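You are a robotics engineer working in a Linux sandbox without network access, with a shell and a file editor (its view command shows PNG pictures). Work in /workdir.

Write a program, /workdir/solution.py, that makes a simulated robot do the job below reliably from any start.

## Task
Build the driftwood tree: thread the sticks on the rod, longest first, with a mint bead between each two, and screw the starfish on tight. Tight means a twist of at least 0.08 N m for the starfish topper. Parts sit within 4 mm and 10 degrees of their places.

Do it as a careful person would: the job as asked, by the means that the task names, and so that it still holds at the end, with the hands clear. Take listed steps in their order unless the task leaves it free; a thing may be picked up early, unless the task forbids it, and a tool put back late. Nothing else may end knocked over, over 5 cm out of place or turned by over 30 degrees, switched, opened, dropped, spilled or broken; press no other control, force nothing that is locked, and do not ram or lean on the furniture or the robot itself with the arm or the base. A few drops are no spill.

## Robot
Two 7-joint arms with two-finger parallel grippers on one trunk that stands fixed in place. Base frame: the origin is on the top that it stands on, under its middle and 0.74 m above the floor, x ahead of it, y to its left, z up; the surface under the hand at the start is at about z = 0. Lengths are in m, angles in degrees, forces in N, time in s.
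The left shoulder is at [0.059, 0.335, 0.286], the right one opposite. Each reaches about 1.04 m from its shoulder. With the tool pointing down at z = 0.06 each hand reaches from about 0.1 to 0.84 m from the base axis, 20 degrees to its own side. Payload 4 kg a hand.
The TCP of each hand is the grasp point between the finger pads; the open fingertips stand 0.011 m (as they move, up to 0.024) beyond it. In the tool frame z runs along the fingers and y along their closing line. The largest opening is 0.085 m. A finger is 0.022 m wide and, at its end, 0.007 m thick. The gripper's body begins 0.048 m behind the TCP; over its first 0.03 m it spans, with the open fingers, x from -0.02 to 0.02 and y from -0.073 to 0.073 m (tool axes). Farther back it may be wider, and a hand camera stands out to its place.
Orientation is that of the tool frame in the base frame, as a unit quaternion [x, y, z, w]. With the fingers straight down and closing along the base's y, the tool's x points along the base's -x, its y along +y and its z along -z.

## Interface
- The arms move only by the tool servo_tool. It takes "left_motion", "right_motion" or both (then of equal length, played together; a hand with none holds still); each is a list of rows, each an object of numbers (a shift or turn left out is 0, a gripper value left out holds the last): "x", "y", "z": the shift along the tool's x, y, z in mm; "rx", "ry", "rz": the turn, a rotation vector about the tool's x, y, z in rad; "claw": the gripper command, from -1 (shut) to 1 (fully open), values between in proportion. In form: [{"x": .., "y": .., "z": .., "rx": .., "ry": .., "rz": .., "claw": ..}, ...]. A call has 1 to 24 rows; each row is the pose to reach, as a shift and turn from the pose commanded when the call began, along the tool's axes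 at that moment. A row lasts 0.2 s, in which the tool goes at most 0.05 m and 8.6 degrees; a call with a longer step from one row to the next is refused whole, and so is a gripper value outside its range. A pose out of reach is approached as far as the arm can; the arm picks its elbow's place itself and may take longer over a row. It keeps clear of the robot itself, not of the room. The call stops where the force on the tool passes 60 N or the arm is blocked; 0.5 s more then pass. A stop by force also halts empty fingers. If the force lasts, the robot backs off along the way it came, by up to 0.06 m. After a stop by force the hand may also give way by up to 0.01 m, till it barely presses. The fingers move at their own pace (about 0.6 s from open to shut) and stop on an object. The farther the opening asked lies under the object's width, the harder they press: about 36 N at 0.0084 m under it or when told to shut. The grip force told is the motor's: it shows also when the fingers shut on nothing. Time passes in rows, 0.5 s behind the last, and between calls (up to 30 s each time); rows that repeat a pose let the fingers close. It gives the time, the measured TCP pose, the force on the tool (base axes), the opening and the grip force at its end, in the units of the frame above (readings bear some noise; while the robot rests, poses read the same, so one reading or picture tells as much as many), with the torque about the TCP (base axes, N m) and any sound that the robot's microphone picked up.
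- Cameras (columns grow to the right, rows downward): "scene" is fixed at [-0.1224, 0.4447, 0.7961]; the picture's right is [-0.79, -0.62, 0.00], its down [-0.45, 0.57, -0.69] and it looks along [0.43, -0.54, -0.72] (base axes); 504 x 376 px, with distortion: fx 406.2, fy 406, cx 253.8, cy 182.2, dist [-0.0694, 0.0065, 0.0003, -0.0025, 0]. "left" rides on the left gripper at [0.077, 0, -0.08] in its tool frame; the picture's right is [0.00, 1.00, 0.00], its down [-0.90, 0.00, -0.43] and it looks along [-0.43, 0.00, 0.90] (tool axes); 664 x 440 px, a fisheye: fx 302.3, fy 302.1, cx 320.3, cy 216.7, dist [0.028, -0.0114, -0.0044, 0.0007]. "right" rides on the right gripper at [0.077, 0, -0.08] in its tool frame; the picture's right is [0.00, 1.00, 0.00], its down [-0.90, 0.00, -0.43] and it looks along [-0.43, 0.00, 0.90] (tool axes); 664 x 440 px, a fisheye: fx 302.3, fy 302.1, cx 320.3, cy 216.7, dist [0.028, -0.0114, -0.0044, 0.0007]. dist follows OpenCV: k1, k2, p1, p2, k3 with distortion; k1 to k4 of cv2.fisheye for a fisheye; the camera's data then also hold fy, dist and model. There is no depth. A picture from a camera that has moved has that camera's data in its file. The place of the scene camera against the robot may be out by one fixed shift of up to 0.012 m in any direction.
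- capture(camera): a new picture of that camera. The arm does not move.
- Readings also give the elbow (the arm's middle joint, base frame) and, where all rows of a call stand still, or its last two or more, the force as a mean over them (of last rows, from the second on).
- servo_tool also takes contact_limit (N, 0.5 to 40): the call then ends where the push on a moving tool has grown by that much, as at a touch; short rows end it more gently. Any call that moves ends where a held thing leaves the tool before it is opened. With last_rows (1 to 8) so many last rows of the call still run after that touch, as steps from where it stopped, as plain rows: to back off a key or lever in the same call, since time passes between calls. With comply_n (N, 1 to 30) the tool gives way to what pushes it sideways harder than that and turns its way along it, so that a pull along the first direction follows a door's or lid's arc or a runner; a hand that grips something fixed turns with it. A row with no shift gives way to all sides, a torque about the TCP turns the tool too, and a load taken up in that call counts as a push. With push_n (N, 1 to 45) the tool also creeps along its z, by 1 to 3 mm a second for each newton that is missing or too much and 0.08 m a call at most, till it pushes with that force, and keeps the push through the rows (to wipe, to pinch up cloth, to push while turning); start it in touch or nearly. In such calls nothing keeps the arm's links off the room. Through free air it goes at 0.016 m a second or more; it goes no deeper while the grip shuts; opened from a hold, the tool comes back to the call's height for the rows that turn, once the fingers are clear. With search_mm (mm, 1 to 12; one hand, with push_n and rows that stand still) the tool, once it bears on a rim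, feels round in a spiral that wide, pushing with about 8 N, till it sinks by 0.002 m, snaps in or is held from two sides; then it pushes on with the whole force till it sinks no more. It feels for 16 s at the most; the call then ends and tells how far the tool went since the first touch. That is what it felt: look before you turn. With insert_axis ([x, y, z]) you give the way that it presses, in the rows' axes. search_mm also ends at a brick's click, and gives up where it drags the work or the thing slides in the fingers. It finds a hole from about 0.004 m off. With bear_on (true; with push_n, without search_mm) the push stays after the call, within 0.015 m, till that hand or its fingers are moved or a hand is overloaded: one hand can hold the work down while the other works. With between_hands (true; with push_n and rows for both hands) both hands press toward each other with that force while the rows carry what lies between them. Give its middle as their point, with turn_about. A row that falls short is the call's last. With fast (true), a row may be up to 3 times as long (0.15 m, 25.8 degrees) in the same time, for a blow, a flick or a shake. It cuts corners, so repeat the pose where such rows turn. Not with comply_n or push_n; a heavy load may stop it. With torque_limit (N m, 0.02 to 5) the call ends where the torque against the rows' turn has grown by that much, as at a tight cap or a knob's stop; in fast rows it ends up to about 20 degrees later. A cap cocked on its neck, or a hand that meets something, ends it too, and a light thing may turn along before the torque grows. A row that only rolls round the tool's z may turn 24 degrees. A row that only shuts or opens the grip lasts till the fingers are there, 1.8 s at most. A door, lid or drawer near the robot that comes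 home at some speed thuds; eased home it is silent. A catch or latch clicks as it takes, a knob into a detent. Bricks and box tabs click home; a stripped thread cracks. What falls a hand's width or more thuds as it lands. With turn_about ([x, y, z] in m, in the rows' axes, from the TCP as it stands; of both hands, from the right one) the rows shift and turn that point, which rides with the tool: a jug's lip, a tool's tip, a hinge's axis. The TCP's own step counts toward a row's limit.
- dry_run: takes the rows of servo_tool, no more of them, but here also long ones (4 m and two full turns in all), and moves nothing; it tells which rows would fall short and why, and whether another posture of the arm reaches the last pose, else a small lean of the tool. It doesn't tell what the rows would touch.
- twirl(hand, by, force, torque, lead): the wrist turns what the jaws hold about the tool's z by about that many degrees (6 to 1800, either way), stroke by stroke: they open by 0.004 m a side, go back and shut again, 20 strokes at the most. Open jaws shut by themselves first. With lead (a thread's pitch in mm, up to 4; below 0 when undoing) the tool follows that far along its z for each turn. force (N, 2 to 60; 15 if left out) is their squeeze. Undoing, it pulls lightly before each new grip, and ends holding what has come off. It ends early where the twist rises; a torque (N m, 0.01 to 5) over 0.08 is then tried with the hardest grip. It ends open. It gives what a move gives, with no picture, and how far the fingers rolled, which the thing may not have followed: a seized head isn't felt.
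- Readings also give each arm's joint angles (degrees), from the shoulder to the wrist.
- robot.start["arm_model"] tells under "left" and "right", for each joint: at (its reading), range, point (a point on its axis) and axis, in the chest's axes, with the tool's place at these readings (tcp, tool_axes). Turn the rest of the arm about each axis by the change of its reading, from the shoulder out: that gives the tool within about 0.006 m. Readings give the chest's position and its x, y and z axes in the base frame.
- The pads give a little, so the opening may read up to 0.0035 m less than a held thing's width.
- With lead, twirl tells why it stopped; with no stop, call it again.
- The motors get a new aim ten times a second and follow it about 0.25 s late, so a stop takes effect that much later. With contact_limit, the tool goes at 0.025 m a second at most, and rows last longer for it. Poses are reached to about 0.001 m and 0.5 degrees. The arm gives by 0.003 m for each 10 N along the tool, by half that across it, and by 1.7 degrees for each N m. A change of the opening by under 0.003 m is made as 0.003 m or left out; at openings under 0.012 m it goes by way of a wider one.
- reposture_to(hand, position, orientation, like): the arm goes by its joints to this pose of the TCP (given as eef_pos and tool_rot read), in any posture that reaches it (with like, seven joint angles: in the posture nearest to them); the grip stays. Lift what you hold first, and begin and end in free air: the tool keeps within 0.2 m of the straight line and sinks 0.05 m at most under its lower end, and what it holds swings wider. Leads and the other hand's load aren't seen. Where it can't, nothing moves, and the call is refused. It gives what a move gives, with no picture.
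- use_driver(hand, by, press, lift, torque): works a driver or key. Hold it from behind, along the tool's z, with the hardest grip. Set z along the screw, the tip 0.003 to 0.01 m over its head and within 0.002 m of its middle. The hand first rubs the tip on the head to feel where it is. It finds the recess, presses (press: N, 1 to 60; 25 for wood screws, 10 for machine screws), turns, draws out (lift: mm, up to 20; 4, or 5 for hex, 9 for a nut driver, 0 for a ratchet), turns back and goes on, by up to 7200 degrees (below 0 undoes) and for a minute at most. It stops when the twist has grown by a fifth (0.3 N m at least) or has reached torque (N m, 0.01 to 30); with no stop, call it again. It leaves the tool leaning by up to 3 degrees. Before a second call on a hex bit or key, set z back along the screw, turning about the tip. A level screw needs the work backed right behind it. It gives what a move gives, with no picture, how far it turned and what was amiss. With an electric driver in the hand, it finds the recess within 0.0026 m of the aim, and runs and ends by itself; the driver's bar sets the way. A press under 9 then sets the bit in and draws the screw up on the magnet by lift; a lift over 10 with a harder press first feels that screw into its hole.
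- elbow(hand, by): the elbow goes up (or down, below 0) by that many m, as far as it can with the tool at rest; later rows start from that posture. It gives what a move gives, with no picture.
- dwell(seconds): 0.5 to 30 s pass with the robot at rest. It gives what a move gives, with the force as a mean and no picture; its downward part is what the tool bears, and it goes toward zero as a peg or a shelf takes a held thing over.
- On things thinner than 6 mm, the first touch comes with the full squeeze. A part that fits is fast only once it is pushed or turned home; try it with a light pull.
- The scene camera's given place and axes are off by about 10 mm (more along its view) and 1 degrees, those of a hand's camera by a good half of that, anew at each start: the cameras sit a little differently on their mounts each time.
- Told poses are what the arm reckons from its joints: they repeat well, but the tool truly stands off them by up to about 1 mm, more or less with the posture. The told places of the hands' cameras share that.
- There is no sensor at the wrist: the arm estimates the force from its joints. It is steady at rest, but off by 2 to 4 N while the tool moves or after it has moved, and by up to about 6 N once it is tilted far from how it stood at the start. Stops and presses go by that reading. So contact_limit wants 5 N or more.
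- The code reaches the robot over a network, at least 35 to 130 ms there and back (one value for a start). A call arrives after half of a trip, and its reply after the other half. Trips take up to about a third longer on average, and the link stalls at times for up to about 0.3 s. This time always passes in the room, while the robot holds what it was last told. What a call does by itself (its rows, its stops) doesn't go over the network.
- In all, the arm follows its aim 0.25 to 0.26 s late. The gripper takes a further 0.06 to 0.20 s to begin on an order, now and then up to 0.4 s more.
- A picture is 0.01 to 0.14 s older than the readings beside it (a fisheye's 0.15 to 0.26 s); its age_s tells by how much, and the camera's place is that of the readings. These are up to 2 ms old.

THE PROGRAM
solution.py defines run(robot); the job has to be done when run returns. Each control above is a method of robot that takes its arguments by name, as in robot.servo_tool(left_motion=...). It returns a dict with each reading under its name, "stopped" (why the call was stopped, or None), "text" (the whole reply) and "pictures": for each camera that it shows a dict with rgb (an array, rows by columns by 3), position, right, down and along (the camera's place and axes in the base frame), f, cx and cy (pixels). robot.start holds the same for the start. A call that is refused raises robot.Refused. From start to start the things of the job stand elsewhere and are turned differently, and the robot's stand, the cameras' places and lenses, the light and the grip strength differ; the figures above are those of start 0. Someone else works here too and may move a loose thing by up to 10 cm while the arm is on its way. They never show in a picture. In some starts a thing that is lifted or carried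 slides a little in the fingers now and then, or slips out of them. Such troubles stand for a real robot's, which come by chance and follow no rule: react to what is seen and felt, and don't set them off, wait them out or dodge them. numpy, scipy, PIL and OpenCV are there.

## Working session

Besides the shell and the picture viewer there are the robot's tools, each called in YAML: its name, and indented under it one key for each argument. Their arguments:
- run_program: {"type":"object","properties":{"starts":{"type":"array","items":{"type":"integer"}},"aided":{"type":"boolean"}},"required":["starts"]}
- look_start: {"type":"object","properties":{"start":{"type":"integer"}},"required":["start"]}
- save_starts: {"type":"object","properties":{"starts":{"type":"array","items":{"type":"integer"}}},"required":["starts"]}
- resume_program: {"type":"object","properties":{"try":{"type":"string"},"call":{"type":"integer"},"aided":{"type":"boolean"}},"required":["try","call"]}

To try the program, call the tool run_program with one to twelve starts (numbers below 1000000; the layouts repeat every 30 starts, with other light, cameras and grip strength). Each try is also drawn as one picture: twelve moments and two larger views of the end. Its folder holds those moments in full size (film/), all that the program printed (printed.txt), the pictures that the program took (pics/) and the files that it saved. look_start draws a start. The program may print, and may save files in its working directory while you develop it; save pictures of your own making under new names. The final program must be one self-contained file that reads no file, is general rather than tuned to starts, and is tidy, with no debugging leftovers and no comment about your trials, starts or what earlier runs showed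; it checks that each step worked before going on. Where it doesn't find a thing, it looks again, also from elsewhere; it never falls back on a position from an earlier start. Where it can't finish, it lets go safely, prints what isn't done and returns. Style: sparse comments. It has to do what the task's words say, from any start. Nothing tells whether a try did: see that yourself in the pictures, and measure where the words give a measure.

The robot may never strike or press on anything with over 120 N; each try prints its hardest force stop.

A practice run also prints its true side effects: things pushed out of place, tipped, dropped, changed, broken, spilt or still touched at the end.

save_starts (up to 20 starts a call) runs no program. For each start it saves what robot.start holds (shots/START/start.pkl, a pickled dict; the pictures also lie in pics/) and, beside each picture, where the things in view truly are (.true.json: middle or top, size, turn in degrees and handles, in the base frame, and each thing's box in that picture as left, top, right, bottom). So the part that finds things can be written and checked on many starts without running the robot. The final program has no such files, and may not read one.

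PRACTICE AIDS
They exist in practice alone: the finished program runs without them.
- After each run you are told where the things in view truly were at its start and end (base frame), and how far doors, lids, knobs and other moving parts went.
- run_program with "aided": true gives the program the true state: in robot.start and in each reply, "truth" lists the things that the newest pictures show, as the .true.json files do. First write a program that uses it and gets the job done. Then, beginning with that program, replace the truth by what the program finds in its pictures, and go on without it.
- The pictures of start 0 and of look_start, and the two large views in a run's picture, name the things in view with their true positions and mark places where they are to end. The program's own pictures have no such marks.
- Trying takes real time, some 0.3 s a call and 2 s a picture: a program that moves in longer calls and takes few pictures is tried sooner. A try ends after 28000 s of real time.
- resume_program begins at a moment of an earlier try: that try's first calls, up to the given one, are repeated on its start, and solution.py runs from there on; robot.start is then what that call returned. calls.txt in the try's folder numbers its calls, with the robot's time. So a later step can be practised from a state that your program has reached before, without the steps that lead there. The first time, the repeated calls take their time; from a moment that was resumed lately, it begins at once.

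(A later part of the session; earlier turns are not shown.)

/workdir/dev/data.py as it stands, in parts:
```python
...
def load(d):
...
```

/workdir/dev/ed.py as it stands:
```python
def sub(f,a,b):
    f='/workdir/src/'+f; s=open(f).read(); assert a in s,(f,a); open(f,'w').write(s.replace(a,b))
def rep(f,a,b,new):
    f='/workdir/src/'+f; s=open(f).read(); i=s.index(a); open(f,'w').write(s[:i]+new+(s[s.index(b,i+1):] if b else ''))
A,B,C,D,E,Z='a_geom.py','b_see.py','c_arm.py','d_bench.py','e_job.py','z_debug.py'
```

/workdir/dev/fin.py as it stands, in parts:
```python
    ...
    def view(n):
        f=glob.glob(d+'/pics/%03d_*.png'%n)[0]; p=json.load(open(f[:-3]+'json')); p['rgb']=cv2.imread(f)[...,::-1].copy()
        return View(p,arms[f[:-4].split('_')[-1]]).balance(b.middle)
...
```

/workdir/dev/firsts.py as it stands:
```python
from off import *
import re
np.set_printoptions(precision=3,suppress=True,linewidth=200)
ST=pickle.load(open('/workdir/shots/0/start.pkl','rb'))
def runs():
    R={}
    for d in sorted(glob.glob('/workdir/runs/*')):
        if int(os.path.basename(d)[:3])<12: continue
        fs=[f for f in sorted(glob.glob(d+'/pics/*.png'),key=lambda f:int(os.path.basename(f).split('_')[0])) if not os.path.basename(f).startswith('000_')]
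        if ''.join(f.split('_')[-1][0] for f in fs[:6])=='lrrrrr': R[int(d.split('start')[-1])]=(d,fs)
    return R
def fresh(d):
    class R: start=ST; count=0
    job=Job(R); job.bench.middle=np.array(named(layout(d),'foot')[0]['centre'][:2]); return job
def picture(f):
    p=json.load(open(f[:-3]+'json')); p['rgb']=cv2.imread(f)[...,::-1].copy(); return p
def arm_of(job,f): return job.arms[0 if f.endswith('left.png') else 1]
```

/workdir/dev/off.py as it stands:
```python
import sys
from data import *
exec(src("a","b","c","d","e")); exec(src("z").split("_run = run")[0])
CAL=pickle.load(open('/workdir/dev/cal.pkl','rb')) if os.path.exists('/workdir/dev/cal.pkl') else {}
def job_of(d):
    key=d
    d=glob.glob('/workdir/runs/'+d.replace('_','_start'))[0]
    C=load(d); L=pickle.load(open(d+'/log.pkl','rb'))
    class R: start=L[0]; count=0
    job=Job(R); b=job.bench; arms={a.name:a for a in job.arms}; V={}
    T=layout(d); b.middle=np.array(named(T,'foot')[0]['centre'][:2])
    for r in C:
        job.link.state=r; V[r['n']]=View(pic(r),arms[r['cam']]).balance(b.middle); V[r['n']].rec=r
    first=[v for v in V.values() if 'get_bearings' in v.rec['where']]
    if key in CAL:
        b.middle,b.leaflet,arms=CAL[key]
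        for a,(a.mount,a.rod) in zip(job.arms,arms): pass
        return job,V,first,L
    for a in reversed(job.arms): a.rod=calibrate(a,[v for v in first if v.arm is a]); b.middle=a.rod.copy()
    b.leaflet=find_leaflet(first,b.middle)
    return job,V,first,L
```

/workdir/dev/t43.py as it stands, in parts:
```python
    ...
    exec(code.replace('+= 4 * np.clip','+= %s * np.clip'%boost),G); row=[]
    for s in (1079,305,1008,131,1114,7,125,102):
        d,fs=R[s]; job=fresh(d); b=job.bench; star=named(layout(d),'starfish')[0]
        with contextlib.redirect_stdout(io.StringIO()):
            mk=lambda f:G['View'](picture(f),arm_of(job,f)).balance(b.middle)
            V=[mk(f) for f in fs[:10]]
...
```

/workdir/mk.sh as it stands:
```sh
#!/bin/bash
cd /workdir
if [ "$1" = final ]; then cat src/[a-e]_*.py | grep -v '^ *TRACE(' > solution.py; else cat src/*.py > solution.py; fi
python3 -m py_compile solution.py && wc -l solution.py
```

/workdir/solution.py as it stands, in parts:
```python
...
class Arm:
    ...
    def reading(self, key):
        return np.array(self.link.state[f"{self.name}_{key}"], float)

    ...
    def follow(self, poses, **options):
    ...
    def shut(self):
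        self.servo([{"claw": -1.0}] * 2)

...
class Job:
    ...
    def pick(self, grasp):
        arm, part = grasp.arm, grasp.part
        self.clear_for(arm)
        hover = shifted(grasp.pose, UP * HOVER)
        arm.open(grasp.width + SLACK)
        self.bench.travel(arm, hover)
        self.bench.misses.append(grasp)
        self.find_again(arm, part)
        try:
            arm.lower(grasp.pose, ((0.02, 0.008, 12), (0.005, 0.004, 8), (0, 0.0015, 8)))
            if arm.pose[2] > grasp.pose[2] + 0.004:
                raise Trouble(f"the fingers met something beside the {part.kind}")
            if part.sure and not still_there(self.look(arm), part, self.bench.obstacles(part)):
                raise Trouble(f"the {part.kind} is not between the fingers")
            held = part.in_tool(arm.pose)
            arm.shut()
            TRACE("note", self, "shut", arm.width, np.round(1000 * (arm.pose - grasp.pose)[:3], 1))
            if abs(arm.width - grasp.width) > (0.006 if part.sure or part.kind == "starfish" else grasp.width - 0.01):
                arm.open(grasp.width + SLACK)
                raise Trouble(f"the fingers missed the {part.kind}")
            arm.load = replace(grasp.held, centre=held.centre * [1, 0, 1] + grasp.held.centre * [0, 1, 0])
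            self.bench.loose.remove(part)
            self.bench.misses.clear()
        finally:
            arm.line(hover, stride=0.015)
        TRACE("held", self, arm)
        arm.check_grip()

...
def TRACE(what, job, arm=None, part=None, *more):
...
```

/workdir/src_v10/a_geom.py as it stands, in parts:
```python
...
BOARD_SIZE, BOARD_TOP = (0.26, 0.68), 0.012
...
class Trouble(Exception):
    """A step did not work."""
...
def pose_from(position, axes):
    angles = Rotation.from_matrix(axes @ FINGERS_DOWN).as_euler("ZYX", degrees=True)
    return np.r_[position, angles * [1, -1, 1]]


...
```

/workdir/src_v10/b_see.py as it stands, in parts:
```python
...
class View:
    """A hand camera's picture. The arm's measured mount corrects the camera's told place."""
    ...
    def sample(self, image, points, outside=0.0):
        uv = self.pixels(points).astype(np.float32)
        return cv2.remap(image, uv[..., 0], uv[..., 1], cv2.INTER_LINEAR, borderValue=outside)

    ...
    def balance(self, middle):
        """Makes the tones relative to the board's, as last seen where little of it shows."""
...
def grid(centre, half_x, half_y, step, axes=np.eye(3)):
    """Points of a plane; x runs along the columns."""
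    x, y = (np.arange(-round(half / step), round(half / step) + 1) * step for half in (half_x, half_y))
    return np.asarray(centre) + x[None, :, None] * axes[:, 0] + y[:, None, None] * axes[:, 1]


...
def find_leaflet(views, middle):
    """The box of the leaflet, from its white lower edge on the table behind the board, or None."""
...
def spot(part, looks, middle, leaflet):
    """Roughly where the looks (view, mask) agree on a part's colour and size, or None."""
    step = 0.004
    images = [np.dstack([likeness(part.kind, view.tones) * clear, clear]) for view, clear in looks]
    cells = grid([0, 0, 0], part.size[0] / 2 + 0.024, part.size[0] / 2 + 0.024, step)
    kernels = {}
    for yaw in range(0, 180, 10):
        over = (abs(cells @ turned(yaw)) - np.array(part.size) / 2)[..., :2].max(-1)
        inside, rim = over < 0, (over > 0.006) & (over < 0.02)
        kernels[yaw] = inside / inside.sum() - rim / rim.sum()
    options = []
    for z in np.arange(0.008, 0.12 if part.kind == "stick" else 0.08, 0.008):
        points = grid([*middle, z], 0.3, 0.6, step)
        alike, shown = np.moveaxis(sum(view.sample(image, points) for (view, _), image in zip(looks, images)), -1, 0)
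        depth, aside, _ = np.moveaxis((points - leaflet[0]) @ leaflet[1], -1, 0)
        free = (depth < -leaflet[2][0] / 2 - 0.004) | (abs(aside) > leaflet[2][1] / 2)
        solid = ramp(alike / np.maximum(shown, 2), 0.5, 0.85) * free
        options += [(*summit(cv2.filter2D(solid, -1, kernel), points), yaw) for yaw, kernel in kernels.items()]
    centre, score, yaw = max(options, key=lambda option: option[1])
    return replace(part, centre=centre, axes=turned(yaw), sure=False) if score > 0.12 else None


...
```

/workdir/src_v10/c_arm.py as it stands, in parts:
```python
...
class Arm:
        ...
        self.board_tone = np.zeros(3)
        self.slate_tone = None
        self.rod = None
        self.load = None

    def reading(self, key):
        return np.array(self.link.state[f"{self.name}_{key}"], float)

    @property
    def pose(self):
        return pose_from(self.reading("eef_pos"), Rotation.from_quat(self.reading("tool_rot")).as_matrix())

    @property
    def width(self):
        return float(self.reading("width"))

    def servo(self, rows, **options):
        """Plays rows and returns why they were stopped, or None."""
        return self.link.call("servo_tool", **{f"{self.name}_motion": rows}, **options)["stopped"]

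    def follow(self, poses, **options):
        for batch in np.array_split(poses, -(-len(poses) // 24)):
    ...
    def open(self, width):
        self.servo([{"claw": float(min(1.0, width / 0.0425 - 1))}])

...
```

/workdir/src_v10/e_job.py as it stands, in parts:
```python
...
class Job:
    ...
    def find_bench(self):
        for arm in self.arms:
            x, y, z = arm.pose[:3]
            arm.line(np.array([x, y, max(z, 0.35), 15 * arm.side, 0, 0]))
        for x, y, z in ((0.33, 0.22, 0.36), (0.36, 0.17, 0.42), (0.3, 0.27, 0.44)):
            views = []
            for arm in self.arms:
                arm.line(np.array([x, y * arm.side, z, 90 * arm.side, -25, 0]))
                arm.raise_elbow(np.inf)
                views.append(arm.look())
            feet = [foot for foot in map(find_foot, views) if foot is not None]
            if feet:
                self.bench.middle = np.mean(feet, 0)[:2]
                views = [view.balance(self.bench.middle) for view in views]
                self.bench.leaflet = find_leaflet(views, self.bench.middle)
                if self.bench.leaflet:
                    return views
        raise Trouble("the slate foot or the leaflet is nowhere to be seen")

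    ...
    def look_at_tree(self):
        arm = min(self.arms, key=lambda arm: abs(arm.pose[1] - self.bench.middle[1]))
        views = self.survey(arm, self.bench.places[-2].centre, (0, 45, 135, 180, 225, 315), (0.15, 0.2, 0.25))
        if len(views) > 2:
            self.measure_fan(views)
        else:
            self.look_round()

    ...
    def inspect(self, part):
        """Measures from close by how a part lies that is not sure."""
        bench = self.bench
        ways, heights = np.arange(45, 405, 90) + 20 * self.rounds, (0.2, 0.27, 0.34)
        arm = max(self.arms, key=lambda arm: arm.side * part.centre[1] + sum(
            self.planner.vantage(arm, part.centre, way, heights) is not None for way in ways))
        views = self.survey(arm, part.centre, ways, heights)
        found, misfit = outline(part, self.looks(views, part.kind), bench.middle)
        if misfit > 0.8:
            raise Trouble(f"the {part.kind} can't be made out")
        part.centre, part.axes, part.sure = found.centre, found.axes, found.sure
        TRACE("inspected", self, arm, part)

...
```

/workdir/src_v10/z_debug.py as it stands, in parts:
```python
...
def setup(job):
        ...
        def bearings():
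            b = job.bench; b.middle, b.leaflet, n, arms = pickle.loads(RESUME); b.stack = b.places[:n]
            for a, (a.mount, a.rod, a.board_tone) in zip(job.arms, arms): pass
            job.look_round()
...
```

```bash
cd /workdir/dev && cat > t46.py <<'EOF'
from firsts import *
L=pickle.load(open('/workdir/runs/054_start1079/log.pkl','rb'))
for r in L[504:513]+L[544:554]+L[587:601]:
    p=pose_from(np.array(r['left_eef_pos']),Rotation.from_quat(r['left_tool_rot']).as_matrix())
    st=[(round(t['centre'][2],3),t['yaw'],t['tilt']) for t in r.get('truth',[]) if 'stick' in t['name']]
    print(r['n'],r['where'][-3:],np.round(p*[1000,1000,1000,1,1,1]),r['left_width'],r['left_wrist_force'],r['left_torque'],r['stopped'],st[:4])
EOF
python3 t46.py
```

```text
504 ['follow', 'servo', 'call'] [314.  56. 260. 100.  12.  -0.] 0.0501 [1.7, -0.9, -0.1] [0.06, 0.19, -0.07] None [(0.059, -83.0, 0), (0.087, -115.0, 0), (0.116, 109.0, 0), (0.145, -100.0, 0)]
505 ['travel', 'raise_elbow', 'call'] [314.  56. 260. 100.  12.  -0.] 0.0501 [2.2, -1.1, 0.1] [0.0, 0.22, 0.03] None [(0.059, -83.0, 0), (0.087, -115.0, 0), (0.116, 109.0, 0), (0.145, -100.0, 0)]
506 ['follow', 'servo', 'call'] [297. -52. 173. 102.  15.  -0.] 0.0501 [1.4, -0.4, 0.5] [-0.08, 0.17, 0.05] None [(0.059, -83.0, 0), (0.087, -115.0, 0), (0.116, 109.0, 0), (0.145, -100.0, 0)]
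507 ['follow', 'servo', 'call'] [286.  -5. 103. 102.  15.   0.] 0.0501 [0.5, -1.4, 0.5] [0.15, -0.09, 0.05] None [(0.059, -83.0, 0), (0.087, -115.0, 0), (0.116, 109.0, 0), (0.145, -100.0, 0)]
508 ['shut', 'servo', 'call'] [286.  -6. 103. 102.  15.   0.] 0.0 [0.2, -0.3, -0.1] [0.07, -0.03, 0.07] None [(0.059, -83.0, 0), (0.087, -115.0, 0), (0.116, 109.0, 0), (0.145, -100.0, 0)]
509 ['follow', 'servo', 'call'] [233.   1. 104.  66.  15.   0.] 0.0 [0.8, -0.2, 1.1] [-0.01, 0.15, -0.02] None [(0.059, -83.0, 0), (0.087, -128.0, 0), (0.116, 96.0, 0), (0.145, -113.0, 0)]
510 ['open', 'servo', 'call'] [233.   1. 104.  66.  15.  -0.] 0.0495 [1.1, 0.1, 1.3] [-0.09, 0.14, 0.01] None [(0.059, -83.0, 0), (0.087, -143.0, 0), (0.116, 81.0, 0), (0.145, -128.0, 0)]
511 ['follow', 'servo', 'call'] [213. -45. 174.  66.  15.  -0.] 0.0495 [0.4, -0.7, 0.7] [0.09, 0.12, -0.07] None [(0.059, -83.0, 0), (0.087, -143.0, 0), (0.116, 81.0, 0), (0.145, -128.0, 0)]
512 ['follow', 'servo', 'call'] [251.  37. 267. 122.   4.   0.] 0.0495 [0.0, -0.9, 2.0] [0.21, -0.22, 0.0] None [(0.059, -83.0, 0), (0.087, -143.0, 0), (0.116, 81.0, 0), (0.145, -128.0, 0)]Traceback (most recent call last):
  File "/workdir/dev/t46.py", line 4, in <module>
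    p=pose_from(np.array(r['left_eef_pos']),Rotation.from_quat(r['left_tool_rot']).as_matrix())
                         ~^^^^^^^^^^^^^^^^
KeyError: 'left_eef_pos'
```

```bash
cd /workdir/dev && sed -i "s/^    p=pose_from/    if 'left_eef_pos' not in r: continue\n    p=pose_from/" t46.py && python3 t46.py | tail -n +10 | cut -c1-230
```

```text
545 ['open', 'servo', 'call'] [290.  83. 267. 120.  -5.  -0.] 0.0504 [0.0, -0.3, -0.1] [0.06, -0.13, -0.05] None [(0.059, -83.0, 0), (0.087, -143.0, 0), (0.116, 81.0, 0), (0.145, -128.0, 0)]
546 ['follow', 'servo', 'call'] [325. 116. 268. 158.   8.  -0.] 0.0504 [-0.8, -1.6, -0.2] [0.16, -0.16, -0.14] None [(0.059, -83.0, 0), (0.087, -143.0, 0), (0.116, 81.0, 0), (0.145, -128.0, 0)]
547 ['follow', 'servo', 'call'] [ 380.  167.  171. -142.   30.   -0.] 0.0504 [0.3, -2.0, 0.2] [0.24, -0.15, -0.05] None [(0.059, -83.0, 0), (0.087, -143.0, 0), (0.116, 81.0, 0), (0.145, -128.0, 0)]
548 ['follow', 'servo', 'call'] [ 340.  135.  102. -142.   30.   -0.] 0.0504 [0.0, -1.8, 1.9] [0.16, -0.25, -0.08] None [(0.059, -83.0, 0), (0.087, -143.0, 0), (0.116, 81.0, 0), (0.145, -128.0, 0)]
549 ['shut', 'servo', 'call'] [ 343.  137.  102. -142.   30.   -0.] 0.018 [4.2, 1.8, 0.6] [0.19, -0.24, -0.15] None [(0.059, -83.0, 0), (0.088, -145.0, 0), (0.116, 80.0, 0), (0.145, -130.0, 0)]
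550 ['follow', 'servo', 'call'] [ 308.  166.  102. -114.   30.   -0.] 0.0177 [4.3, 7.8, 0.6] [0.79, -0.39, 0.0] None [(0.059, -83.0, 0), (0.088, -117.0, 1), (0.116, 108.0, 1), (0.145, -102.0, 0)]
551 ['open', 'servo', 'call'] [ 310.  169.  103. -114.   29.   -0.] 0.0495 [0.6, -2.8, -0.7] [0.2, -0.06, 0.01] None [(0.059, -83.0, 0), (0.087, -136.0, 0), (0.116, 91.0, 0), (0.145, -119.0, 0)]
552 ['follow', 'servo', 'call'] [ 324.  206.  171. -114.   30.   -0.] 0.0495 [0.0, -4.1, -0.1] [0.35, -0.11, 0.0] None [(0.059, -83.0, 0), (0.087, -136.0, 0), (0.116, 91.0, 0), (0.145, -119.0, 0)]
553 ['travel', 'raise_elbow', 'call'] [ 324.  206.  171. -114.   30.   -0.] 0.0495 [0.3, -2.4, -0.5] [0.19, 0.03, -0.08] None [(0.059, -83.0, 0), (0.087, -136.0, 0), (0.116, 91.0, 0), (0.145, -119.0, 0)]
588 ['open', 'servo', 'call'] [291.  83. 267. 120.  -5.  -0.] 0.0504 [-1.4, -0.8, 0.3] [0.13, -0.21, 0.03] None [(0.059, -83.0, 0), (0.087, -136.0, 0), (0.116, 91.0, 0), (0.145, -119.0, 0)]
589 ['follow', 'servo', 'call'] [322. 119. 268. 160.   9.  -0.] 0.0504 [0.2, -1.2, 0.4] [0.01, -0.09, -0.01] None [(0.059, -83.0, 0), (0.087, -136.0, 0), (0.116, 91.0, 0), (0.145, -119.0, 0)]
590 ['follow', 'servo', 'call'] [ 370.  178.  172. -136.   30.    0.] 0.0504 [0.8, -2.7, 0.1] [0.28, 0.03, -0.18] None [(0.059, -83.0, 0), (0.087, -136.0, 0), (0.116, 91.0, 0), (0.145, -119.0, 0)]
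591 ['follow', 'servo', 'call'] [ 333.  142.  102. -136.   30.   -0.] 0.0504 [-0.5, -2.1, 0.1] [0.29, -0.11, 0.0] None [(0.059, -83.0, 0), (0.087, -136.0, 0), (0.116, 91.0, 0), (0.145, -119.0, 0)]
592 ['shut', 'servo', 'call'] [ 336.  145.  102. -136.   29.   -0.] 0.0177 [4.4, 1.3, 0.6] [0.46, -0.13, -0.25] None [(0.059, -83.0, 0), (0.088, -138.0, 0), (0.116, 88.0, 0), (0.145, -121.0, 0)]
593 ['follow', 'servo', 'call'] [ 308.  166.  102. -114.   30.   -0.] 0.0171 [4.9, 10.7, -0.2] [0.14, -0.19, 0.06] None [(0.059, -83.0, 0), (0.088, -117.0, 0), (0.116, 110.0, 0), (0.145, -100.0, 0)]
594 ['open', 'servo', 'call'] [ 309.  169.  103. -114.   30.   -0.] 0.0501 [-0.2, -2.4, 0.5] [0.35, -0.12, 0.06] None [(0.059, -83.0, 0), (0.087, -136.0, 0), (0.116, 92.0, 0), (0.145, -118.0, 0)]
595 ['follow', 'servo', 'call'] [ 324.  206.  171. -114.   31.    0.] 0.0501 [-0.2, -3.2, 0.9] [0.46, -0.28, 0.0] None [(0.059, -83.0, 0), (0.087, -136.0, 0), (0.116, 92.0, 0), (0.145, -118.0, 0)]
596 ['travel', 'raise_elbow', 'call'] [ 323.  207.  172. -114.   31.   -0.] 0.0501 [-1.7, -1.6, 0.8] [0.29, -0.32, 0.21] None [(0.059, -83.0, 0), (0.087, -136.0, 0), (0.116, 92.0, 0), (0.145, -118.0, 0)]
597 ['follow', 'servo', 'call'] [ 307.  149.  248. -134.   16.    0.] 0.0501 [0.3, -1.7, 0.7] [0.08, 0.05, -0.1] None [(0.059, -83.0, 0), (0.087, -136.0, 0), (0.116, 92.0, 0), (0.145, -118.0, 0)]
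598 ['follow', 'servo', 'call'] [ 281.   62.  268. -165.   -4.    0.] 0.0501 [0.2, -0.7, 1.2] [0.04, 0.0, 0.04] None [(0.059, -83.0, 0), (0.087, -136.0, 0), (0.116, 92.0, 0), (0.145, -118.0, 0)]
599 ['open', 'servo', 'call'] [ 281.   62.  268. -165.   -5.    0.] 0.0849 [0.1, -0.2, 1.1] [0.01, -0.06, 0.01] None [(0.059, -83.0, 0), (0.087, -136.0, 0), (0.116, 92.0, 0), (0.145, -118.0, 0)]
```

```bash
cd /workdir/dev && cat resume.py && cat > t47.py <<'EOF'
from firsts import *
R=runs(); out=[]
for s,(d,fs) in sorted(R.items()):
    job=fresh(d); m=job.bench.middle
    for f in fs[:10]:
        v=View(picture(f),arm_of(job,f)).balance(m)
        if f in (fs[5],fs[9]):
            g=grid([*m,BOARD_TOP],.11,.3,.01); sh=v.sample(v.unhidden,g)>.99
            out.append((round(float(v.arm.board_tone[0]),2),round(float(v.arm.slate_tone[0]),2),s,v.arm.name[0],round(float(v.sample(v.glare,g)[sh].mean()),2),round(float(v.sample(v.red_clipped,g)[sh].mean()),2)))
for o in sorted(out)[::-1][:30]: print(o)
EOF
OMP_NUM_THREADS=1 timeout 500 python3 t47.py; cd ../runs; grep -H "fan" 04[4-9]*/out.txt 05*/out.txt | cut -c1-120 | grep -v 1079 | tail -40
```

```text
from off import *
# resume.py 019_63 built  -> appends the calibration of that run to solution.py
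job,V,first,L=job_of(sys.argv[1]); b=job.bench
open('/workdir/solution.py','a').write('\nRESUME = %r\n'%pickle.dumps((b.middle,b.leaflet,int(sys.argv[2]),[(a.mount,a.rod,a.board_tone) for a in job.arms])))
(5.57, 5.29, 1079, 'r', 0.79, 0.83)
(5.54, 5.13, 1114, 'l', 0.71, 0.81)
(5.54, 5.05, 1152, 'l', 0.63, 0.76)
(5.5, 5.0, 7, 'l', 0.38, 0.7)
(5.5, 0.0, 131, 'r', 0.26, 0.63)
(5.46, 4.86, 306, 'l', 0.13, 0.6)
(5.45, 4.8, 102, 'r', 0.09, 0.55)
(5.44, 4.92, 125, 'r', 0.14, 0.55)
(5.42, 4.85, 308, 'l', 0.06, 0.19)
(5.42, 4.79, 129, 'l', 0.03, 0.49)
(5.41, 4.82, 149, 'l', 0.24, 0.51)
(5.4, 4.85, 305, 'l', 0.0, 0.84)
(5.39, 4.65, 63, 'r', 0.0, 0.18)
(5.38, 4.86, 148, 'l', 0.06, 0.28)
(5.38, 4.83, 1044, 'l', 0.19, 0.5)
(5.38, 4.72, 0, 'l', 0.14, 0.47)
(5.37, 4.94, 63, 'l', 0.0, 0.13)
(5.37, 4.92, 308, 'r', 0.03, 0.36)
(5.37, 4.86, 1114, 'r', 0.11, 0.4)
(5.37, 4.85, 132, 'r', 0.04, 0.21)
(5.36, 4.9, 131, 'l', 0.02, 0.41)
(5.36, 4.87, 122, 'r', 0.07, 0.31)
(5.35, 4.83, 148, 'r', 0.06, 0.18)
(5.35, 4.73, 96, 'l', 0.07, 0.5)
(5.34, 4.87, 7, 'r', 0.0, 0.19)
(5.34, 4.86, 1008, 'l', 0.0, 0.24)
(5.34, 4.85, 305, 'r', 0.0, 0.41)
(5.34, 4.83, 115, 'r', 0.01, 0.22)
(5.34, 4.77, 125, 'l', 0.04, 0.37)
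(5.34, 4.74, 80, 'l', 0.0, 0.06)
052_start1008/out.txt:  #539 fan [0, -2, 0, 0, -2, 2] true [-1, -1, -1, -3, -1, 0]
052_start1071/out.txt:  #374 fan [0, 0, 0, 0, -2, 0] true [-2, -1, -1, -1, -1, 0]
052_start1110/out.txt:  #338 fan [-2, -2, 0, 0, 0, 2] true [-2, -1, -1, 0, -1, 0]
052_start1113/out.txt:  #177 fan [-2, -2] true [-2, -2]
052_start1113/out.txt:  #361 fan [0, -2, 0, 0, -2, -2] true [-2, -1, -1, 0, -2, 0]
052_start305/out.txt:  #447 fan [0, -2, 2, 0, -6, 0] true [0, -1, -1, -1, -1, 0]
052_start7/out.txt:  #189 fan [0, 0] true [-1, -1]
052_start7/out.txt:  #271 fan [0, -2, 0] true [-1, -1, -1]
052_start7/out.txt:  #342 fan [0, 0, 0] true [-1, -1, -1]
052_start7/out.txt:  #436 fan [0, 0, 0] true [-1, -1, -1]
052_start7/out.txt:  #566 fan [0, -2, 0, 0, -2, 0] true [-1, -1, -1, 0, -1, 0]
053_start1044/out.txt:  #318 fan [0, 0, 2, 2, -2, 2] true [-1, 0, 0, 0, -2, 0]
053_start1114/out.txt:  #250 fan [-2, -4] true [-2, -1]
053_start1114/out.txt:  #341 fan [-2, -2, 2] true [-2, -1, -1]
053_start1114/out.txt:  #476 fan [0, 0, 2, 2, -2, 0] true [-1, 0, 0, 1, 1, -1]
053_start1152/out.txt:  #328 fan [-2, -2, 2, 0, 0, 2] true [-2, -1, 0, -1, 0, 0]
053_start7/out.txt:  #401 fan [0, 0, 2, 0, -2, 2] true [0, 0, -1, 0, 0, -1]
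054_start305/out.txt:  #407 fan [0, -2, 2, 0, -6, 0] true [-1, 0, 0, -1, -1, 0]grep: 04[4-9]*/out.txt: No such file or directory
```

```bash
cd /workdir/dev && cat > /tmp/e.py <<'EOF'
from ed import *
sub(C,'''    def servo(self, rows, **options):''','''    @property
    def dazzled(self):
        """Whether the board comes out nearly white in this hand's camera."""
        return self.board_tone[0] > 5.47

    def servo(self, rows, **options):''')
sub(E,"key=lambda arm: abs(arm.pose[1] - self.bench.middle[1]))","key=lambda arm: (arm.dazzled, abs(arm.pose[1] - self.bench.middle[1])))")
sub(E,"arm.side * part.centre[1] + sum(","arm.side * part.centre[1] - 1.5 * arm.dazzled + sum(")
sub(B,'''    step = 0.004
    images = [np.dstack([likeness''','''    step = 0.004
    looks = [(view, clear * (1 - view.red_clipped * view.arm.dazzled)) for view, clear in looks]
    images = [np.dstack([likeness''')
EOF
PYTHONPATH=. python3 /tmp/e.py; sed -i 's/(1079,305,1008,131,1114,7,125,102)/(1079,1152,131,1114,7)/' t43.py; OMP_NUM_THREADS=1 timeout 550 python3 t43.py "[4]"
```

```text
Traceback (most recent call last):
  File "/workdir/dev/t43.py", line 18, in <module>
    looks=job.looks(g,'starfish'); p=G['spot'](b.places[-1],looks,b.middle,b.leaflet)
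                                     ~~~~~~~~~^^^^^^^^^^^^^^^^^^^^^^^^^^^^^^^^^^^^^^^
  File "<string>", line 538, in spot
numpy.exceptions.AxisError: source: axis -1 is out of bounds for array of dimension 0
```

```bash
cd /workdir/dev && grep -n "dazzled" ../src/*.py | cut -c1-170; cat > /tmp/e.py <<'EOF'
from ed import *
sub(E,'''        leaflet = find_leaflet(views, self.bench.middle)
        if leaflet and''','''        if len(views) < 2:
            raise Trouble("the hands get no view of the board")
        leaflet = find_leaflet(views, self.bench.middle)
        if leaflet and''')
EOF
grep -q "no view of the board" ../src/e_job.py || PYTHONPATH=. python3 /tmp/e.py
python3 - <<'EOF'
s=open('t43.py').read()
if '053_start1079' not in s:
    s=s.replace("d,fs=R[s]; job","d,fs=R[s]\n        if s==1079: d='/workdir/runs/053_start1079'\n        job")
open('t43.py','w').write(s)
EOF
OMP_NUM_THREADS=1 timeout 550 python3 t43.py "[4]"
```

```text
../src/b_see.py:527:    looks = [(view, clear * (1 - view.red_clipped * view.arm.dazzled)) for view, clear in looks]
../src/c_arm.py:44:    def dazzled(self):
../src/e_job.py:324:        arm = min(self.arms, key=lambda arm: (arm.dazzled, abs(arm.pose[1] - self.bench.middle[1])))
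../src/e_job.py:372:        arm = max(self.arms, key=lambda arm: arm.side * part.centre[1] - 1.5 * arm.dazzled + sum(
4 1079: 0.47/1 0.56/2 0.60/1 0.80/13 0.82/2 0.83/12 0.82/2 none none | 1152: 0.22/1 | 131: 0.13/1 | 1114: 0.40/1 | 7: 0.21/1
```

```bash
cd /workdir/dev && cat > /tmp/e.py <<'EOF'
from ed import *
sub(E,'''                arm.shut()
                arm.follow(arc, contact_limit=15)
                TRACE("note", self, "turned", arm.width, self.link.state["stopped"], arm.reading("wrist_force"))
''','''                arm.shut()
                if not arm.slipped:
                    arm.open(arm.width + 0.005)  # a squeezed tip would flick aside when it is let go
                    arm.follow(arc, contact_limit=15)
                TRACE("note", self, "turned", arm.width, self.link.state["stopped"], arm.reading("wrist_force"))
''')
EOF
PYTHONPATH=. python3 /tmp/e.py; ../mk.sh; OMP_NUM_THREADS=1 timeout 400 python3 resume.py 054_1079 11; tail -c 200 ../solution.py | cut -c1-100
```

```text
1816 solution.py
\x89C\x10\xbf\t\xf2>\xee6\xd1?\xfa\xc2@\x87\x05f\xb4?\x94t\x94bh\x02h\x05K\x00\x85\x94h\x07\x87\x94R
```

resume_program:
  try: "054_start1079"
  call: 544
  aided: true

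```text
start 1079: the program ran to its end; ended at 2086 s after 656 calls; force stops 0; side effects: none; picture: runs/055_start1079/film.png
truly, at the start (base frame, m): driftwood stick middle [0.243, 0.295, 0.019], turned -88.0 degrees; mint barrel bead middle [0.291, -0.092, 0.02], turned 167.0 degrees; driftwood stick middle [0.187, -0.135, 0.019], turned -92.0 degrees; mint barrel bead middle [0.308, -0.16, 0.02], turned -90.0 degrees; driftwood stick middle [0.359, 0.285, 0.019], turned -93.0 degrees; mint barrel bead middle [0.308, -0.215, 0.02], turned -90.0 degrees; driftwood stick middle [0.183, 0.28, 0.019], turned -87.0 degrees; mint barrel bead middle [0.363, -0.13, 0.02], turned -90.0 degrees; driftwood stick middle [0.248, -0.155, 0.019], turned -86.0 degrees; mint barrel bead middle [0.363, -0.19, 0.02], turned -90.0 degrees; driftwood stick middle [0.301, 0.23, 0.019], turned -93.0 degrees; starfish topper middle [0.392, -0.049, 0.044], turned -104.0 degrees; driftwood tree leaflet middle [0.528, 0.08, 0.133], turned -90.0 degrees; slate tree foot middle [0.268, 0.08, 0.115], turned -90.0 degrees; driftwood project board middle [0.268, 0.08, 0.011], turned -90.0 degrees
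truly, at the end (base frame, m): driftwood stick middle [0.268, 0.08, 0.059], turned -84.0 degrees; mint barrel bead middle [0.268, 0.081, 0.189], turned 139.0 degrees; driftwood stick middle [0.267, 0.081, 0.087], turned -144.0 degrees; driftwood stick middle [0.267, 0.081, 0.116], turned 81.0 degrees; mint barrel bead middle [0.268, 0.081, 0.16], turned -128.0 degrees; driftwood stick middle [0.268, 0.08, 0.145], turned -129.0 degrees; driftwood stick middle [0.268, 0.08, 0.174], turned -92.0 degrees; mint barrel bead middle [0.269, 0.081, 0.131], turned -102.0 degrees; driftwood stick middle [0.268, 0.081, 0.203], turned -126.0 degrees; starfish topper middle [0.268, 0.08, 0.242], turned 92.0 degrees
Not done: the 115 mm stick is still turned by 38 degrees.
Not done: the 65 mm stick is still turned by 32 degrees.
```

```bash
cd /workdir && grep -v "^ *#[0-9]* stroke\|lowered\|held" runs/055_start1079/out.txt | cut -c1-200
```

```text
  #29 fan [-86, -28, 44, 72, 30, 56] true [-1, -29, -29, -28, -29, -28]
  fit starfish [393.5 -48.9  44. ] [77.  0.  0.] True misfit 0.56
  #29 stock sta54(124,-128,T0)
  fit starfish [393.5 -49.8  44. ] [72.  0.  0.] True misfit 0.93
  #47 TROUBLE the starfish can't be made out
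Starting this step again, because the starfish can't be made out.
  #75 fan [-70, -46, 52, -78, 66, 70] true [-1, -29, -29, -28, -29, -28]
  fit starfish [393.1 -48.4  44. ] [77.  0.  0.] True misfit 0.65
  #75 stock sta54(124,-128,T0)
  fit starfish [393.  -49.1  44. ] [76.  0.  0.] True misfit 0.11
  #110 inspected: true-est [0.1 0.  0. ] yaw 0 tilt 0
  #140 fan [-58, -8, 6, -38, 2, 32] true [-1, -29, -29, -28, -29, -28]
  #140 TURN right [345. 144.  75. 220.  15.   0.] 57.99999999999997
  #152 turned 0.0 None [-1.8  0.5  1.6]
  #196 fan [-58, -10, 6, -36, 0, 32] true [-1, -29, -29, -28, -29, -28]
  #196 TURN right [345. 144.  75. 220.  15.   0.] 57.99999999999997
  #208 turned 0.0 None [-0.5  0.5  2. ]
  #252 fan [-58, -10, 6, -36, 0, 32] true [-1, -29, -29, -28, -29, -28]
  #252 TURN right [345. 144.  75. 220.  15.   0.] 57.99999999999997
  #264 turned 0.0 None [-2.7  0.1  1.7]
  #308 fan [-58, -10, 6, -36, 2, 32] true [-1, -29, -29, -28, -29, -28]
  #308 TURN right [345. 144.  75. 220.  15.   0.] 57.99999999999997
  #320 turned 0.0 None [-1.2 -1.8  1.8]
  #360 fan [-60, -12, 4, -36, 0, 30] true [-1, -29, -29, -28, -29, -28]
  #360 TURN right [347. 141.  75. 218.  15.   0.] 59.99999999999997
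  #372 turned 0.0 None [-1.1 -2.4  1. ]
  #412 fan [-58, -10, 4, -36, 0, 30] true [-1, -29, -29, -28, -29, -28]
  #412 TURN right [345. 144.  75. 220.  15.   0.] 57.99999999999997
  #424 turned 0.0 None [-2.8 -0.6  1.3]
  #464 fan [-58, -10, 4, -36, 0, 34] true [-1, -29, -29, -28, -29, -28]
  #464 TURN right [345. 144.  75. 220.  15.   0.] 57.99999999999997
  #476 turned 0.0 None [-1.8 -1.5  0.8]
  #520 fan [-60, -12, 6, -36, 0, 32] true [-1, -29, -29, -28, -29, -28]
  #520 TURN right [347. 141.  75. 218.  15.   0.] 59.99999999999997
  #532 turned 0.0 None [-1.4 -1.2  2.1]
  #576 fan [-60, -12, 6, -38, 2, 32] true [-1, -29, -29, -28, -29, -28]
  #576 PLAN 11 starfish right [-104.   -0.  -17.] 1867.3
  #585 misfit 0.54 [-0.3 -1.4  0. ]
  #585 found: true-est [-1.2 -0.   0. ] yaw 2 tilt 0
  #590 shut 0.0159 [0.  0.2 0.7]
  #602 rim 0.2 sunk 3.3 
The tree is built and the starfish is tight.
Not done: the 190 mm stick is still turned by 60 degrees.
Not done: the 165 mm stick is still turned by 12 degrees.
Not done: the 115 mm stick is still turned by 38 degrees.
Not done: the 65 mm stick is still turned by 32 degrees.
```

```bash
cd /workdir/dev && sed -i 's/(a.mount,a.rod,a.board_tone)/(a.mount,a.rod,a.board_tone,a.slate_tone)/' resume.py && sed -i 's/(a.mount, a.rod, a.board_tone) in/(a.mount, a.rod, a.board_tone, a.slate_tone) in/' ../src/z_debug.py && ../mk.sh && OMP_NUM_THREADS=1 timeout 400 python3 resume.py 054_1079 11; grep -c RESUME ../solution.py
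```

```text
1816 solution.py
4
```

resume_program:
  try: "054_start1079"
  call: 544
  aided: true

```text
start 1079: the program ran to its end; ended at 1435 s after 210 calls; force stops 0; side effects: none; picture: runs/056_start1079/film.png
truly, at the start (base frame, m): driftwood stick middle [0.243, 0.295, 0.019], turned -88.0 degrees; mint barrel bead middle [0.291, -0.092, 0.02], turned 167.0 degrees; driftwood stick middle [0.187, -0.135, 0.019], turned -92.0 degrees; mint barrel bead middle [0.308, -0.16, 0.02], turned -90.0 degrees; driftwood stick middle [0.359, 0.285, 0.019], turned -93.0 degrees; mint barrel bead middle [0.308, -0.215, 0.02], turned -90.0 degrees; driftwood stick middle [0.183, 0.28, 0.019], turned -87.0 degrees; mint barrel bead middle [0.363, -0.13, 0.02], turned -90.0 degrees; driftwood stick middle [0.248, -0.155, 0.019], turned -86.0 degrees; mint barrel bead middle [0.363, -0.19, 0.02], turned -90.0 degrees; driftwood stick middle [0.301, 0.23, 0.019], turned -93.0 degrees; starfish topper middle [0.392, -0.049, 0.044], turned -104.0 degrees; driftwood tree leaflet middle [0.528, 0.08, 0.133], turned -90.0 degrees; slate tree foot middle [0.268, 0.08, 0.115], turned -90.0 degrees; driftwood project board middle [0.268, 0.08, 0.011], turned -90.0 degrees
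truly, at the end (base frame, m): driftwood stick middle [0.268, 0.08, 0.059], turned -84.0 degrees; mint barrel bead middle [0.268, 0.08, 0.189], turned 166.0 degrees; driftwood stick middle [0.267, 0.08, 0.087], turned -116.0 degrees; driftwood stick middle [0.267, 0.08, 0.116], turned 109.0 degrees; driftwood stick middle [0.268, 0.08, 0.145], turned -101.0 degrees; driftwood stick middle [0.268, 0.08, 0.174], turned -65.0 degrees; driftwood stick middle [0.268, 0.081, 0.203], turned -99.0 degrees; starfish topper middle [0.268, 0.08, 0.242], turned 84.0 degrees
  #204 stroke 2076 2 [ 268.2   80.1  243.5 -112.2    0.1   -0.1] [-0.8  0.7  2.7] -0.05 6.7 [(0.242, 84.0)]
The tree is built and the starfish is tight.
```

```bash
cd /workdir && grep -v "^ *#[0-9]* stroke\|lowered\|held" runs/056_start1079/out.txt | cut -c1-200
```

```text
  #29 fan [0, -26, -30, -26, -30, -30] true [-1, -29, -29, -28, -29, -28]
  fit starfish [393.9 -49.2  44. ] [70.  0.  0.] True misfit 0.67
  #29 stock sta54(125,-129,T0)
  fit starfish [393.2 -49.4  44. ] [75.  0.  0.] True misfit 0.25
  #47 inspected: true-est [ 0.2 -0.1  0. ] yaw 1 tilt 0
  #87 fan [0, -30, -42, 8, -32, -28] true [-1, -29, -29, -28, -29, -28]
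  #87 TURN left [342. 133. 102. 216.  30.   0.] 30.0
  #94 turned 0.0228 None [ 0.5 -0.5 -0.3]
  #130 fan [0, -2, 0, 0, -2, 0] true [-1, -2, -1, 0, -1, 0]
  #130 PLAN 11 starfish right [-105.   -0.  -17.] 1188.2
  #139 misfit 0.18 [0.8 1.6 0. ]
  #139 found: true-est [ 1.7 -0.6  0. ] yaw 2 tilt 0
  #144 shut 0.0159 [0.1 0.3 0.4]
  #155 rim 0.5 sunk 0.2 
   #156 the right tool went since the first touch: [-0.0032, 0.0009, -0.0031]
  #156 search [-3.  -0.2 -3.3] [-1.9  1.7  5.4]
  #157 sunk 3.3 
The tree is built and the starfish is tight.
```

```bash
cd /workdir && cp -r src src_v11 && sed -n '/PLAN 11/,$p' runs/052_start1110/out.txt | cut -c1-170; echo; sed -n '/PLAN 11/,$p' runs/052_start1113/out.txt | cut -c1-170; echo; for d in runs/0[3-5]*/; do [ -f $d/out.txt ] && echo $d $(grep "stroke" $d/out.txt | grep -v last | tail -1 | awk '{print $3,$4}') $(grep stroke $d/out.txt | tail -1 | grep -o "\[(.*") $(grep "rim \|sunk" $d/out.txt | tail -1); done
```

```text
  #338 PLAN 11 starfish right [144.  -0. 163.] 634.0
  #342 misfit 0.03 [-0.7 -0.8  0. ]
  #342 found: true-est [-1.2 -0.3  0. ] yaw 0 tilt 0
  #347 shut 0.016 [0.5 0.5 0. ]
  #348 held: true-est [-1.4 -0.3  0.6] yaw 0 tilt 0
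  #350 held: true-est [-1.   0.1  0.3] yaw 0 tilt 0
  #358 rim -0.4 sunk 2.8 
  #358 held: true-est [-0.6  0.3  0.2] yaw 0 tilt 0
  #359 stroke 28 0 [267.5 -20.  248.9 135.    0.1  -0.2] [-1.5  2.7  1.2] 0.03 -102.5 [(0.247, -45.0)]
  #363 stroke 208 0 [267.9 -20.5 248.3 134.7  -0.2  -0.2] [4.  1.8 0.7] 0.09 -103.3 [(0.247, 136.0)]
  #367 stroke 389 0 [268.3 -21.3 247.4 134.5  -0.    0. ] [ 3.4 -0.6  0.7] 0.21 -103.2 [(0.246, -44.0)]
  #371 stroke 569 0 [267.5 -20.9 247.3 134.6   0.2  -0.2] [4.1 0.7 0.3] 0.14 -102.7 [(0.246, 136.0)]
  #375 stroke 748 0 [268.4 -21.4 246.5 135.3   0.2  -0.2] [0.  0.  0.3] -0.07 -102.0 [(0.245, -43.0)]
  #379 stroke 928 0 [267.8 -21.1 246.1 135.2  -0.1  -0. ] [ 3.   1.2 -0.3] -0.04 -102.3 [(0.245, 138.0)]
  #383 stroke 1013 1 [ 268.3  -20.5  246.  -129.4    0.2   -0.1] [1.4 0.5 1.2] -0.02 -11.4 [(0.244, 54.0)]
  #384 stroke 1085 0 [268.  -21.1 245.7 158.3  -0.1  -0.1] [ 1.4 -0.1  0.2] 0.06 -80.1 [(0.244, -18.0)]
  #385 stroke 1108 0 [267.8 -21.2 245.7 135.1  -0.3   0. ] [ 3.6 -0.1  0.6] 0.02 -102.7 [(0.244, -41.0)]
  #389 stroke 1288 0 [268.  -21.  245.1 135.1  -0.4  -0. ] [ 0.2 -2.9  0.6] 0.0 -103.1 [(0.244, 139.0)]
  #393 stroke 1469 0 [268.4 -21.3 244.4 135.1   0.3   0.2] [ 0.8 -2.9  0.1] 0.14 -102.1 [(0.243, -41.0)]
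  #397 stroke 1649 0 [267.9 -20.9 244.1 135.   -0.1   0.2] [0.4 0.9 0.5] 0.02 -102.5 [(0.243, 139.0)]
  #401 stroke 1828 0 [268.  -21.4 243.8 135.2  -0.1  -0.4] [-1.   0.9  0.3] 0.1 -102.5 [(0.242, -40.0)]
  #405 stroke 2008 0 [268.  -20.7 243.1 135.8  -0.    0. ] [0.4 0.6 0.2] 0.14 -101.9 [(0.242, 142.0)]
  #409 stroke 2064 1 [ 267.8  -20.2  243.2 -100.7   -0.     0.2] [1.3 0.4 0.9] 0.16 15.8 [(0.242, 96.0)]
  #410 stroke 2090 2 [ 268.1  -20.   243.  -126.8    0.2    0.1] [ 0.5 -0.9  0.4] 0.43 -8.7 [(0.242, 74.0)]
The tree is built and the starfish is tight.

  #361 PLAN 11 starfish right [177.  -0. 163.] 659.0
  #372 misfit 0.06 [-0.7  0.5  0. ]
  #372 found: true-est [-0.7  0.5  0. ] yaw 0 tilt 0
  #377 shut 0.0161 [0.4 0.2 0.4]
  #378 held: true-est [-0.1  1.   0.3] yaw 1 tilt 1
  #380 held: true-est [-0.3  1.   0.1] yaw 5 tilt 0
  #388 rim 0.1 sunk 2.8 
  #388 held: true-est [-0.1  0.3 -0.3] yaw 6 tilt 0
  #389 stroke 29 0 [316.2 -20.8 249.6 134.7  -0.    0. ] [-0.6  2.2  1. ] 0.23 -93.6 [(0.247, 141.0)]
  #393 stroke 209 0 [316.  -21.6 248.6 135.   -0.2  -0.1] [ 4.6  0.5 -2.4] 0.12 -93.6 [(0.247, -37.0)]
  #397 stroke 389 0 [316.7 -21.9 248.1 134.7  -0.    0.1] [ 3.7  0.2 -0.4] -0.07 -93.6 [(0.246, 144.0)]
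  #401 stroke 569 0 [316.5 -21.8 247.7 135.   -0.    0.1] [ 0.9  0.2 -1.6] 0.12 -93.5 [(0.246, -34.0)]
  #405 stroke 749 0 [316.5 -22.1 247.2 134.7   0.1  -0.1] [ 3.3 -0.1 -1.4] -0.04 -93.7 [(0.245, 148.0)]
  #409 stroke 929 0 [316.3 -21.6 247.2 134.8   0.    0.3] [ 3.2 -1.7  0.6] 0.06 -92.9 [(0.245, -31.0)]
  #413 stroke 1110 0 [316.2 -21.7 246.3 134.5  -0.1  -0. ] [ 3.2 -0.9 -0.8] 0.06 -93.7 [(0.244, 148.0)]
  #417 stroke 1289 0 [316.8 -22.1 245.9 135.   -0.2   0.2] [ 2.3 -2.1 -0.3] 0.07 -93.3 [(0.244, -31.0)]
  #421 stroke 1470 0 [316.7 -22.6 245.1 134.8   0.   -0.1] [ 2.1 -0.8 -0.1] -0.01 -93.4 [(0.243, 149.0)]
  #425 stroke 1650 0 [316.3 -21.6 244.7 135.   -0.3   0. ] [ 2.5 -1.2 -0.9] 0.03 -93.5 [(0.243, -31.0)]
  #429 stroke 1830 0 [316.2 -21.6 244.6 134.8  -0.4   0.2] [ 4.2 -1.1 -1.3] 0.05 -94.0 [(0.242, 149.0)]
  #433 stroke 2008 0 [316.4 -21.8 244.1 136.7   0.1  -0.1] [ 2.9 -1.1 -1.6] 0.32 -91.6 [(0.242, -29.0)]
  #437 stroke 2052 1 [316.1 -20.6 243.4 -86.4   0.1   0.1] [ 1.9 -1.5 -0.7] 0.16 36.8 [(0.242, -70.0)]
  #438 stroke 2056 2 [316.2 -20.5 243.4 -90.5   0.2   0. ] [ 0.8 -2.  -0.4] 0.05 32.9 [(0.242, -75.0)]
  #439 stroke last 12.383068401950368 None 0.58 [(0.242, -84.0)]
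The tree is built and the starfish is tight.

runs/031_start128/ 2061 2 [(0.242, 89.0)] #524 sunk 2.8
runs/031_start131/ 2058 2 [(0.242, -89.0)] #589 sunk 3.1
runs/031_start134/ 2069 2 [(0.242, -97.0)] #539 rim -1.0 sunk 2.8
runs/031_start136/ 2066 2 [(0.242, -97.0)] #548 rim 0.5 sunk 3.0
runs/033_start132/
runs/033_start135/ 2064 2 [(0.242, 93.0)] #424 rim -0.9 sunk 2.8
runs/033_start138/ 2077 2 [(0.242, 82.0)] #783 rim 0.1 sunk 2.9
runs/033_start140/ 2050 2 [(0.242, 94.0)] #652 rim 0.2 sunk 2.9
runs/034_start132/ 2062 2 [(0.242, 94.0)] #417 rim -0.1 sunk 2.7
runs/034_start138/ 2073 2 [(0.242, -95.0)] #817 rim 0.4 sunk 3.2
runs/034_start140/ 2065 2 [(0.242, 95.0)] #490 rim 0.5 sunk 2.9
runs/035_start132/ 2063 2 [(0.242, 93.0)] #166 rim 0.5 sunk 2.9
runs/037_start143/ 2063 2 [(0.242, -85.0)] #376 rim 0.4 sunk 3.2
runs/037_start170/ 2038 2 [(0.242, -84.0)] #600 rim 0.4 sunk 3.1
runs/038_start198/
runs/038_start200/
runs/038_start228/
runs/038_start230/
runs/039_start198/
runs/039_start200/
runs/039_start228/
runs/039_start230/
runs/040_start143/
runs/041_start151/ 2062 2 [(0.242, 94.0)] #579 rim 0.6 sunk 3.2
runs/041_start152/
runs/041_start153/ 2058 2 [(0.242, -85.0)] #449 rim 0.6 sunk 3.0
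runs/041_start156/ 2053 2 [(0.242, -85.0)] #774 rim 0.2 sunk 2.8
runs/041_start161/ 2063 2 [(0.242, -85.0)] #621 rim 0.7 sunk 3.0
runs/041_start164/ 2059 2 [(0.242, 94.0)] #528 rim 0.1 sunk 2.9
runs/042_start152/ 2063 2 [(0.242, -87.0)] #858 rim -0.7 sunk 3.0
runs/052_start1008/ 2071 2 [(0.242, 89.0)] #564 rim -0.3 sunk 2.9
runs/052_start1071/ 2066 2 [(0.242, -87.0)] #399 rim 0.1 sunk 3.0
runs/052_start1079/
runs/052_start1110/ 2090 2 [(0.242, 74.0)] #358 rim -0.4 sunk 2.8
runs/052_start1113/ 2056 2 [(0.242, -84.0)] #388 rim 0.1 sunk 2.8
runs/052_start1114/
runs/052_start305/ 2074 2 [(0.242, 88.0)] #471 rim -0.1 sunk 2.9
runs/052_start7/ 2068 2 [(0.242, 92.0)] #590 rim -0.1 sunk 2.8
runs/053_start1044/ 2063 2 [(0.242, -85.0)] #346 rim 0.3 sunk 2.9
runs/053_start1079/
runs/053_start1114/ 2059 2 [(0.242, 94.0)] #500 sunk 3.6
runs/053_start1152/ 2069 2 [(0.242, 91.0)] #355 sunk 2.9
runs/053_start7/ 2077 2 [(0.242, 83.0)] #425 rim 0.5 sunk 2.8
runs/054_start1079/ 2068 2 [(0.242, 90.0)] #867 sunk 2.9
runs/054_start305/ 2064 2 [(0.242, 93.0)] #432 sunk 3.0
runs/055_start1079/ 2064 2 [(0.242, 92.0)] #602 rim 0.2 sunk 3.3
runs/056_start1079/ 2076 2 [(0.242, 84.0)] #157 sunk 3.3
```

```bash
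cd /workdir && python3 - <<'EOF'
import glob,re
rows=[]
for f in sorted(glob.glob('runs/0[2-5]*/out.txt')):
    if int(f[5:8])<27: continue
    S=[l for l in open(f) if 'stroke' in l]
    if not S: continue
    P=[(int(l.split()[2]),int(l.split()[3]),re.findall(r'\[\(.*, (-?\d+)',l)) for l in S if 'last' not in l]
    last=[l.split(']')[0].split('last')[1].split() for l in S if 'last' in l]
    print(f[5:-8],[(t,s,*(int(y)%180 for y in ys)) for t,s,ys in P if s or t>2010],[(round(float(x[0])),x[-3],x[-1]) for x in last])
EOF
```

```text
Traceback (most recent call last):
  File "<stdin>", line 7, in <module>
ValueError: invalid literal for int() with base 10: 'False'
```

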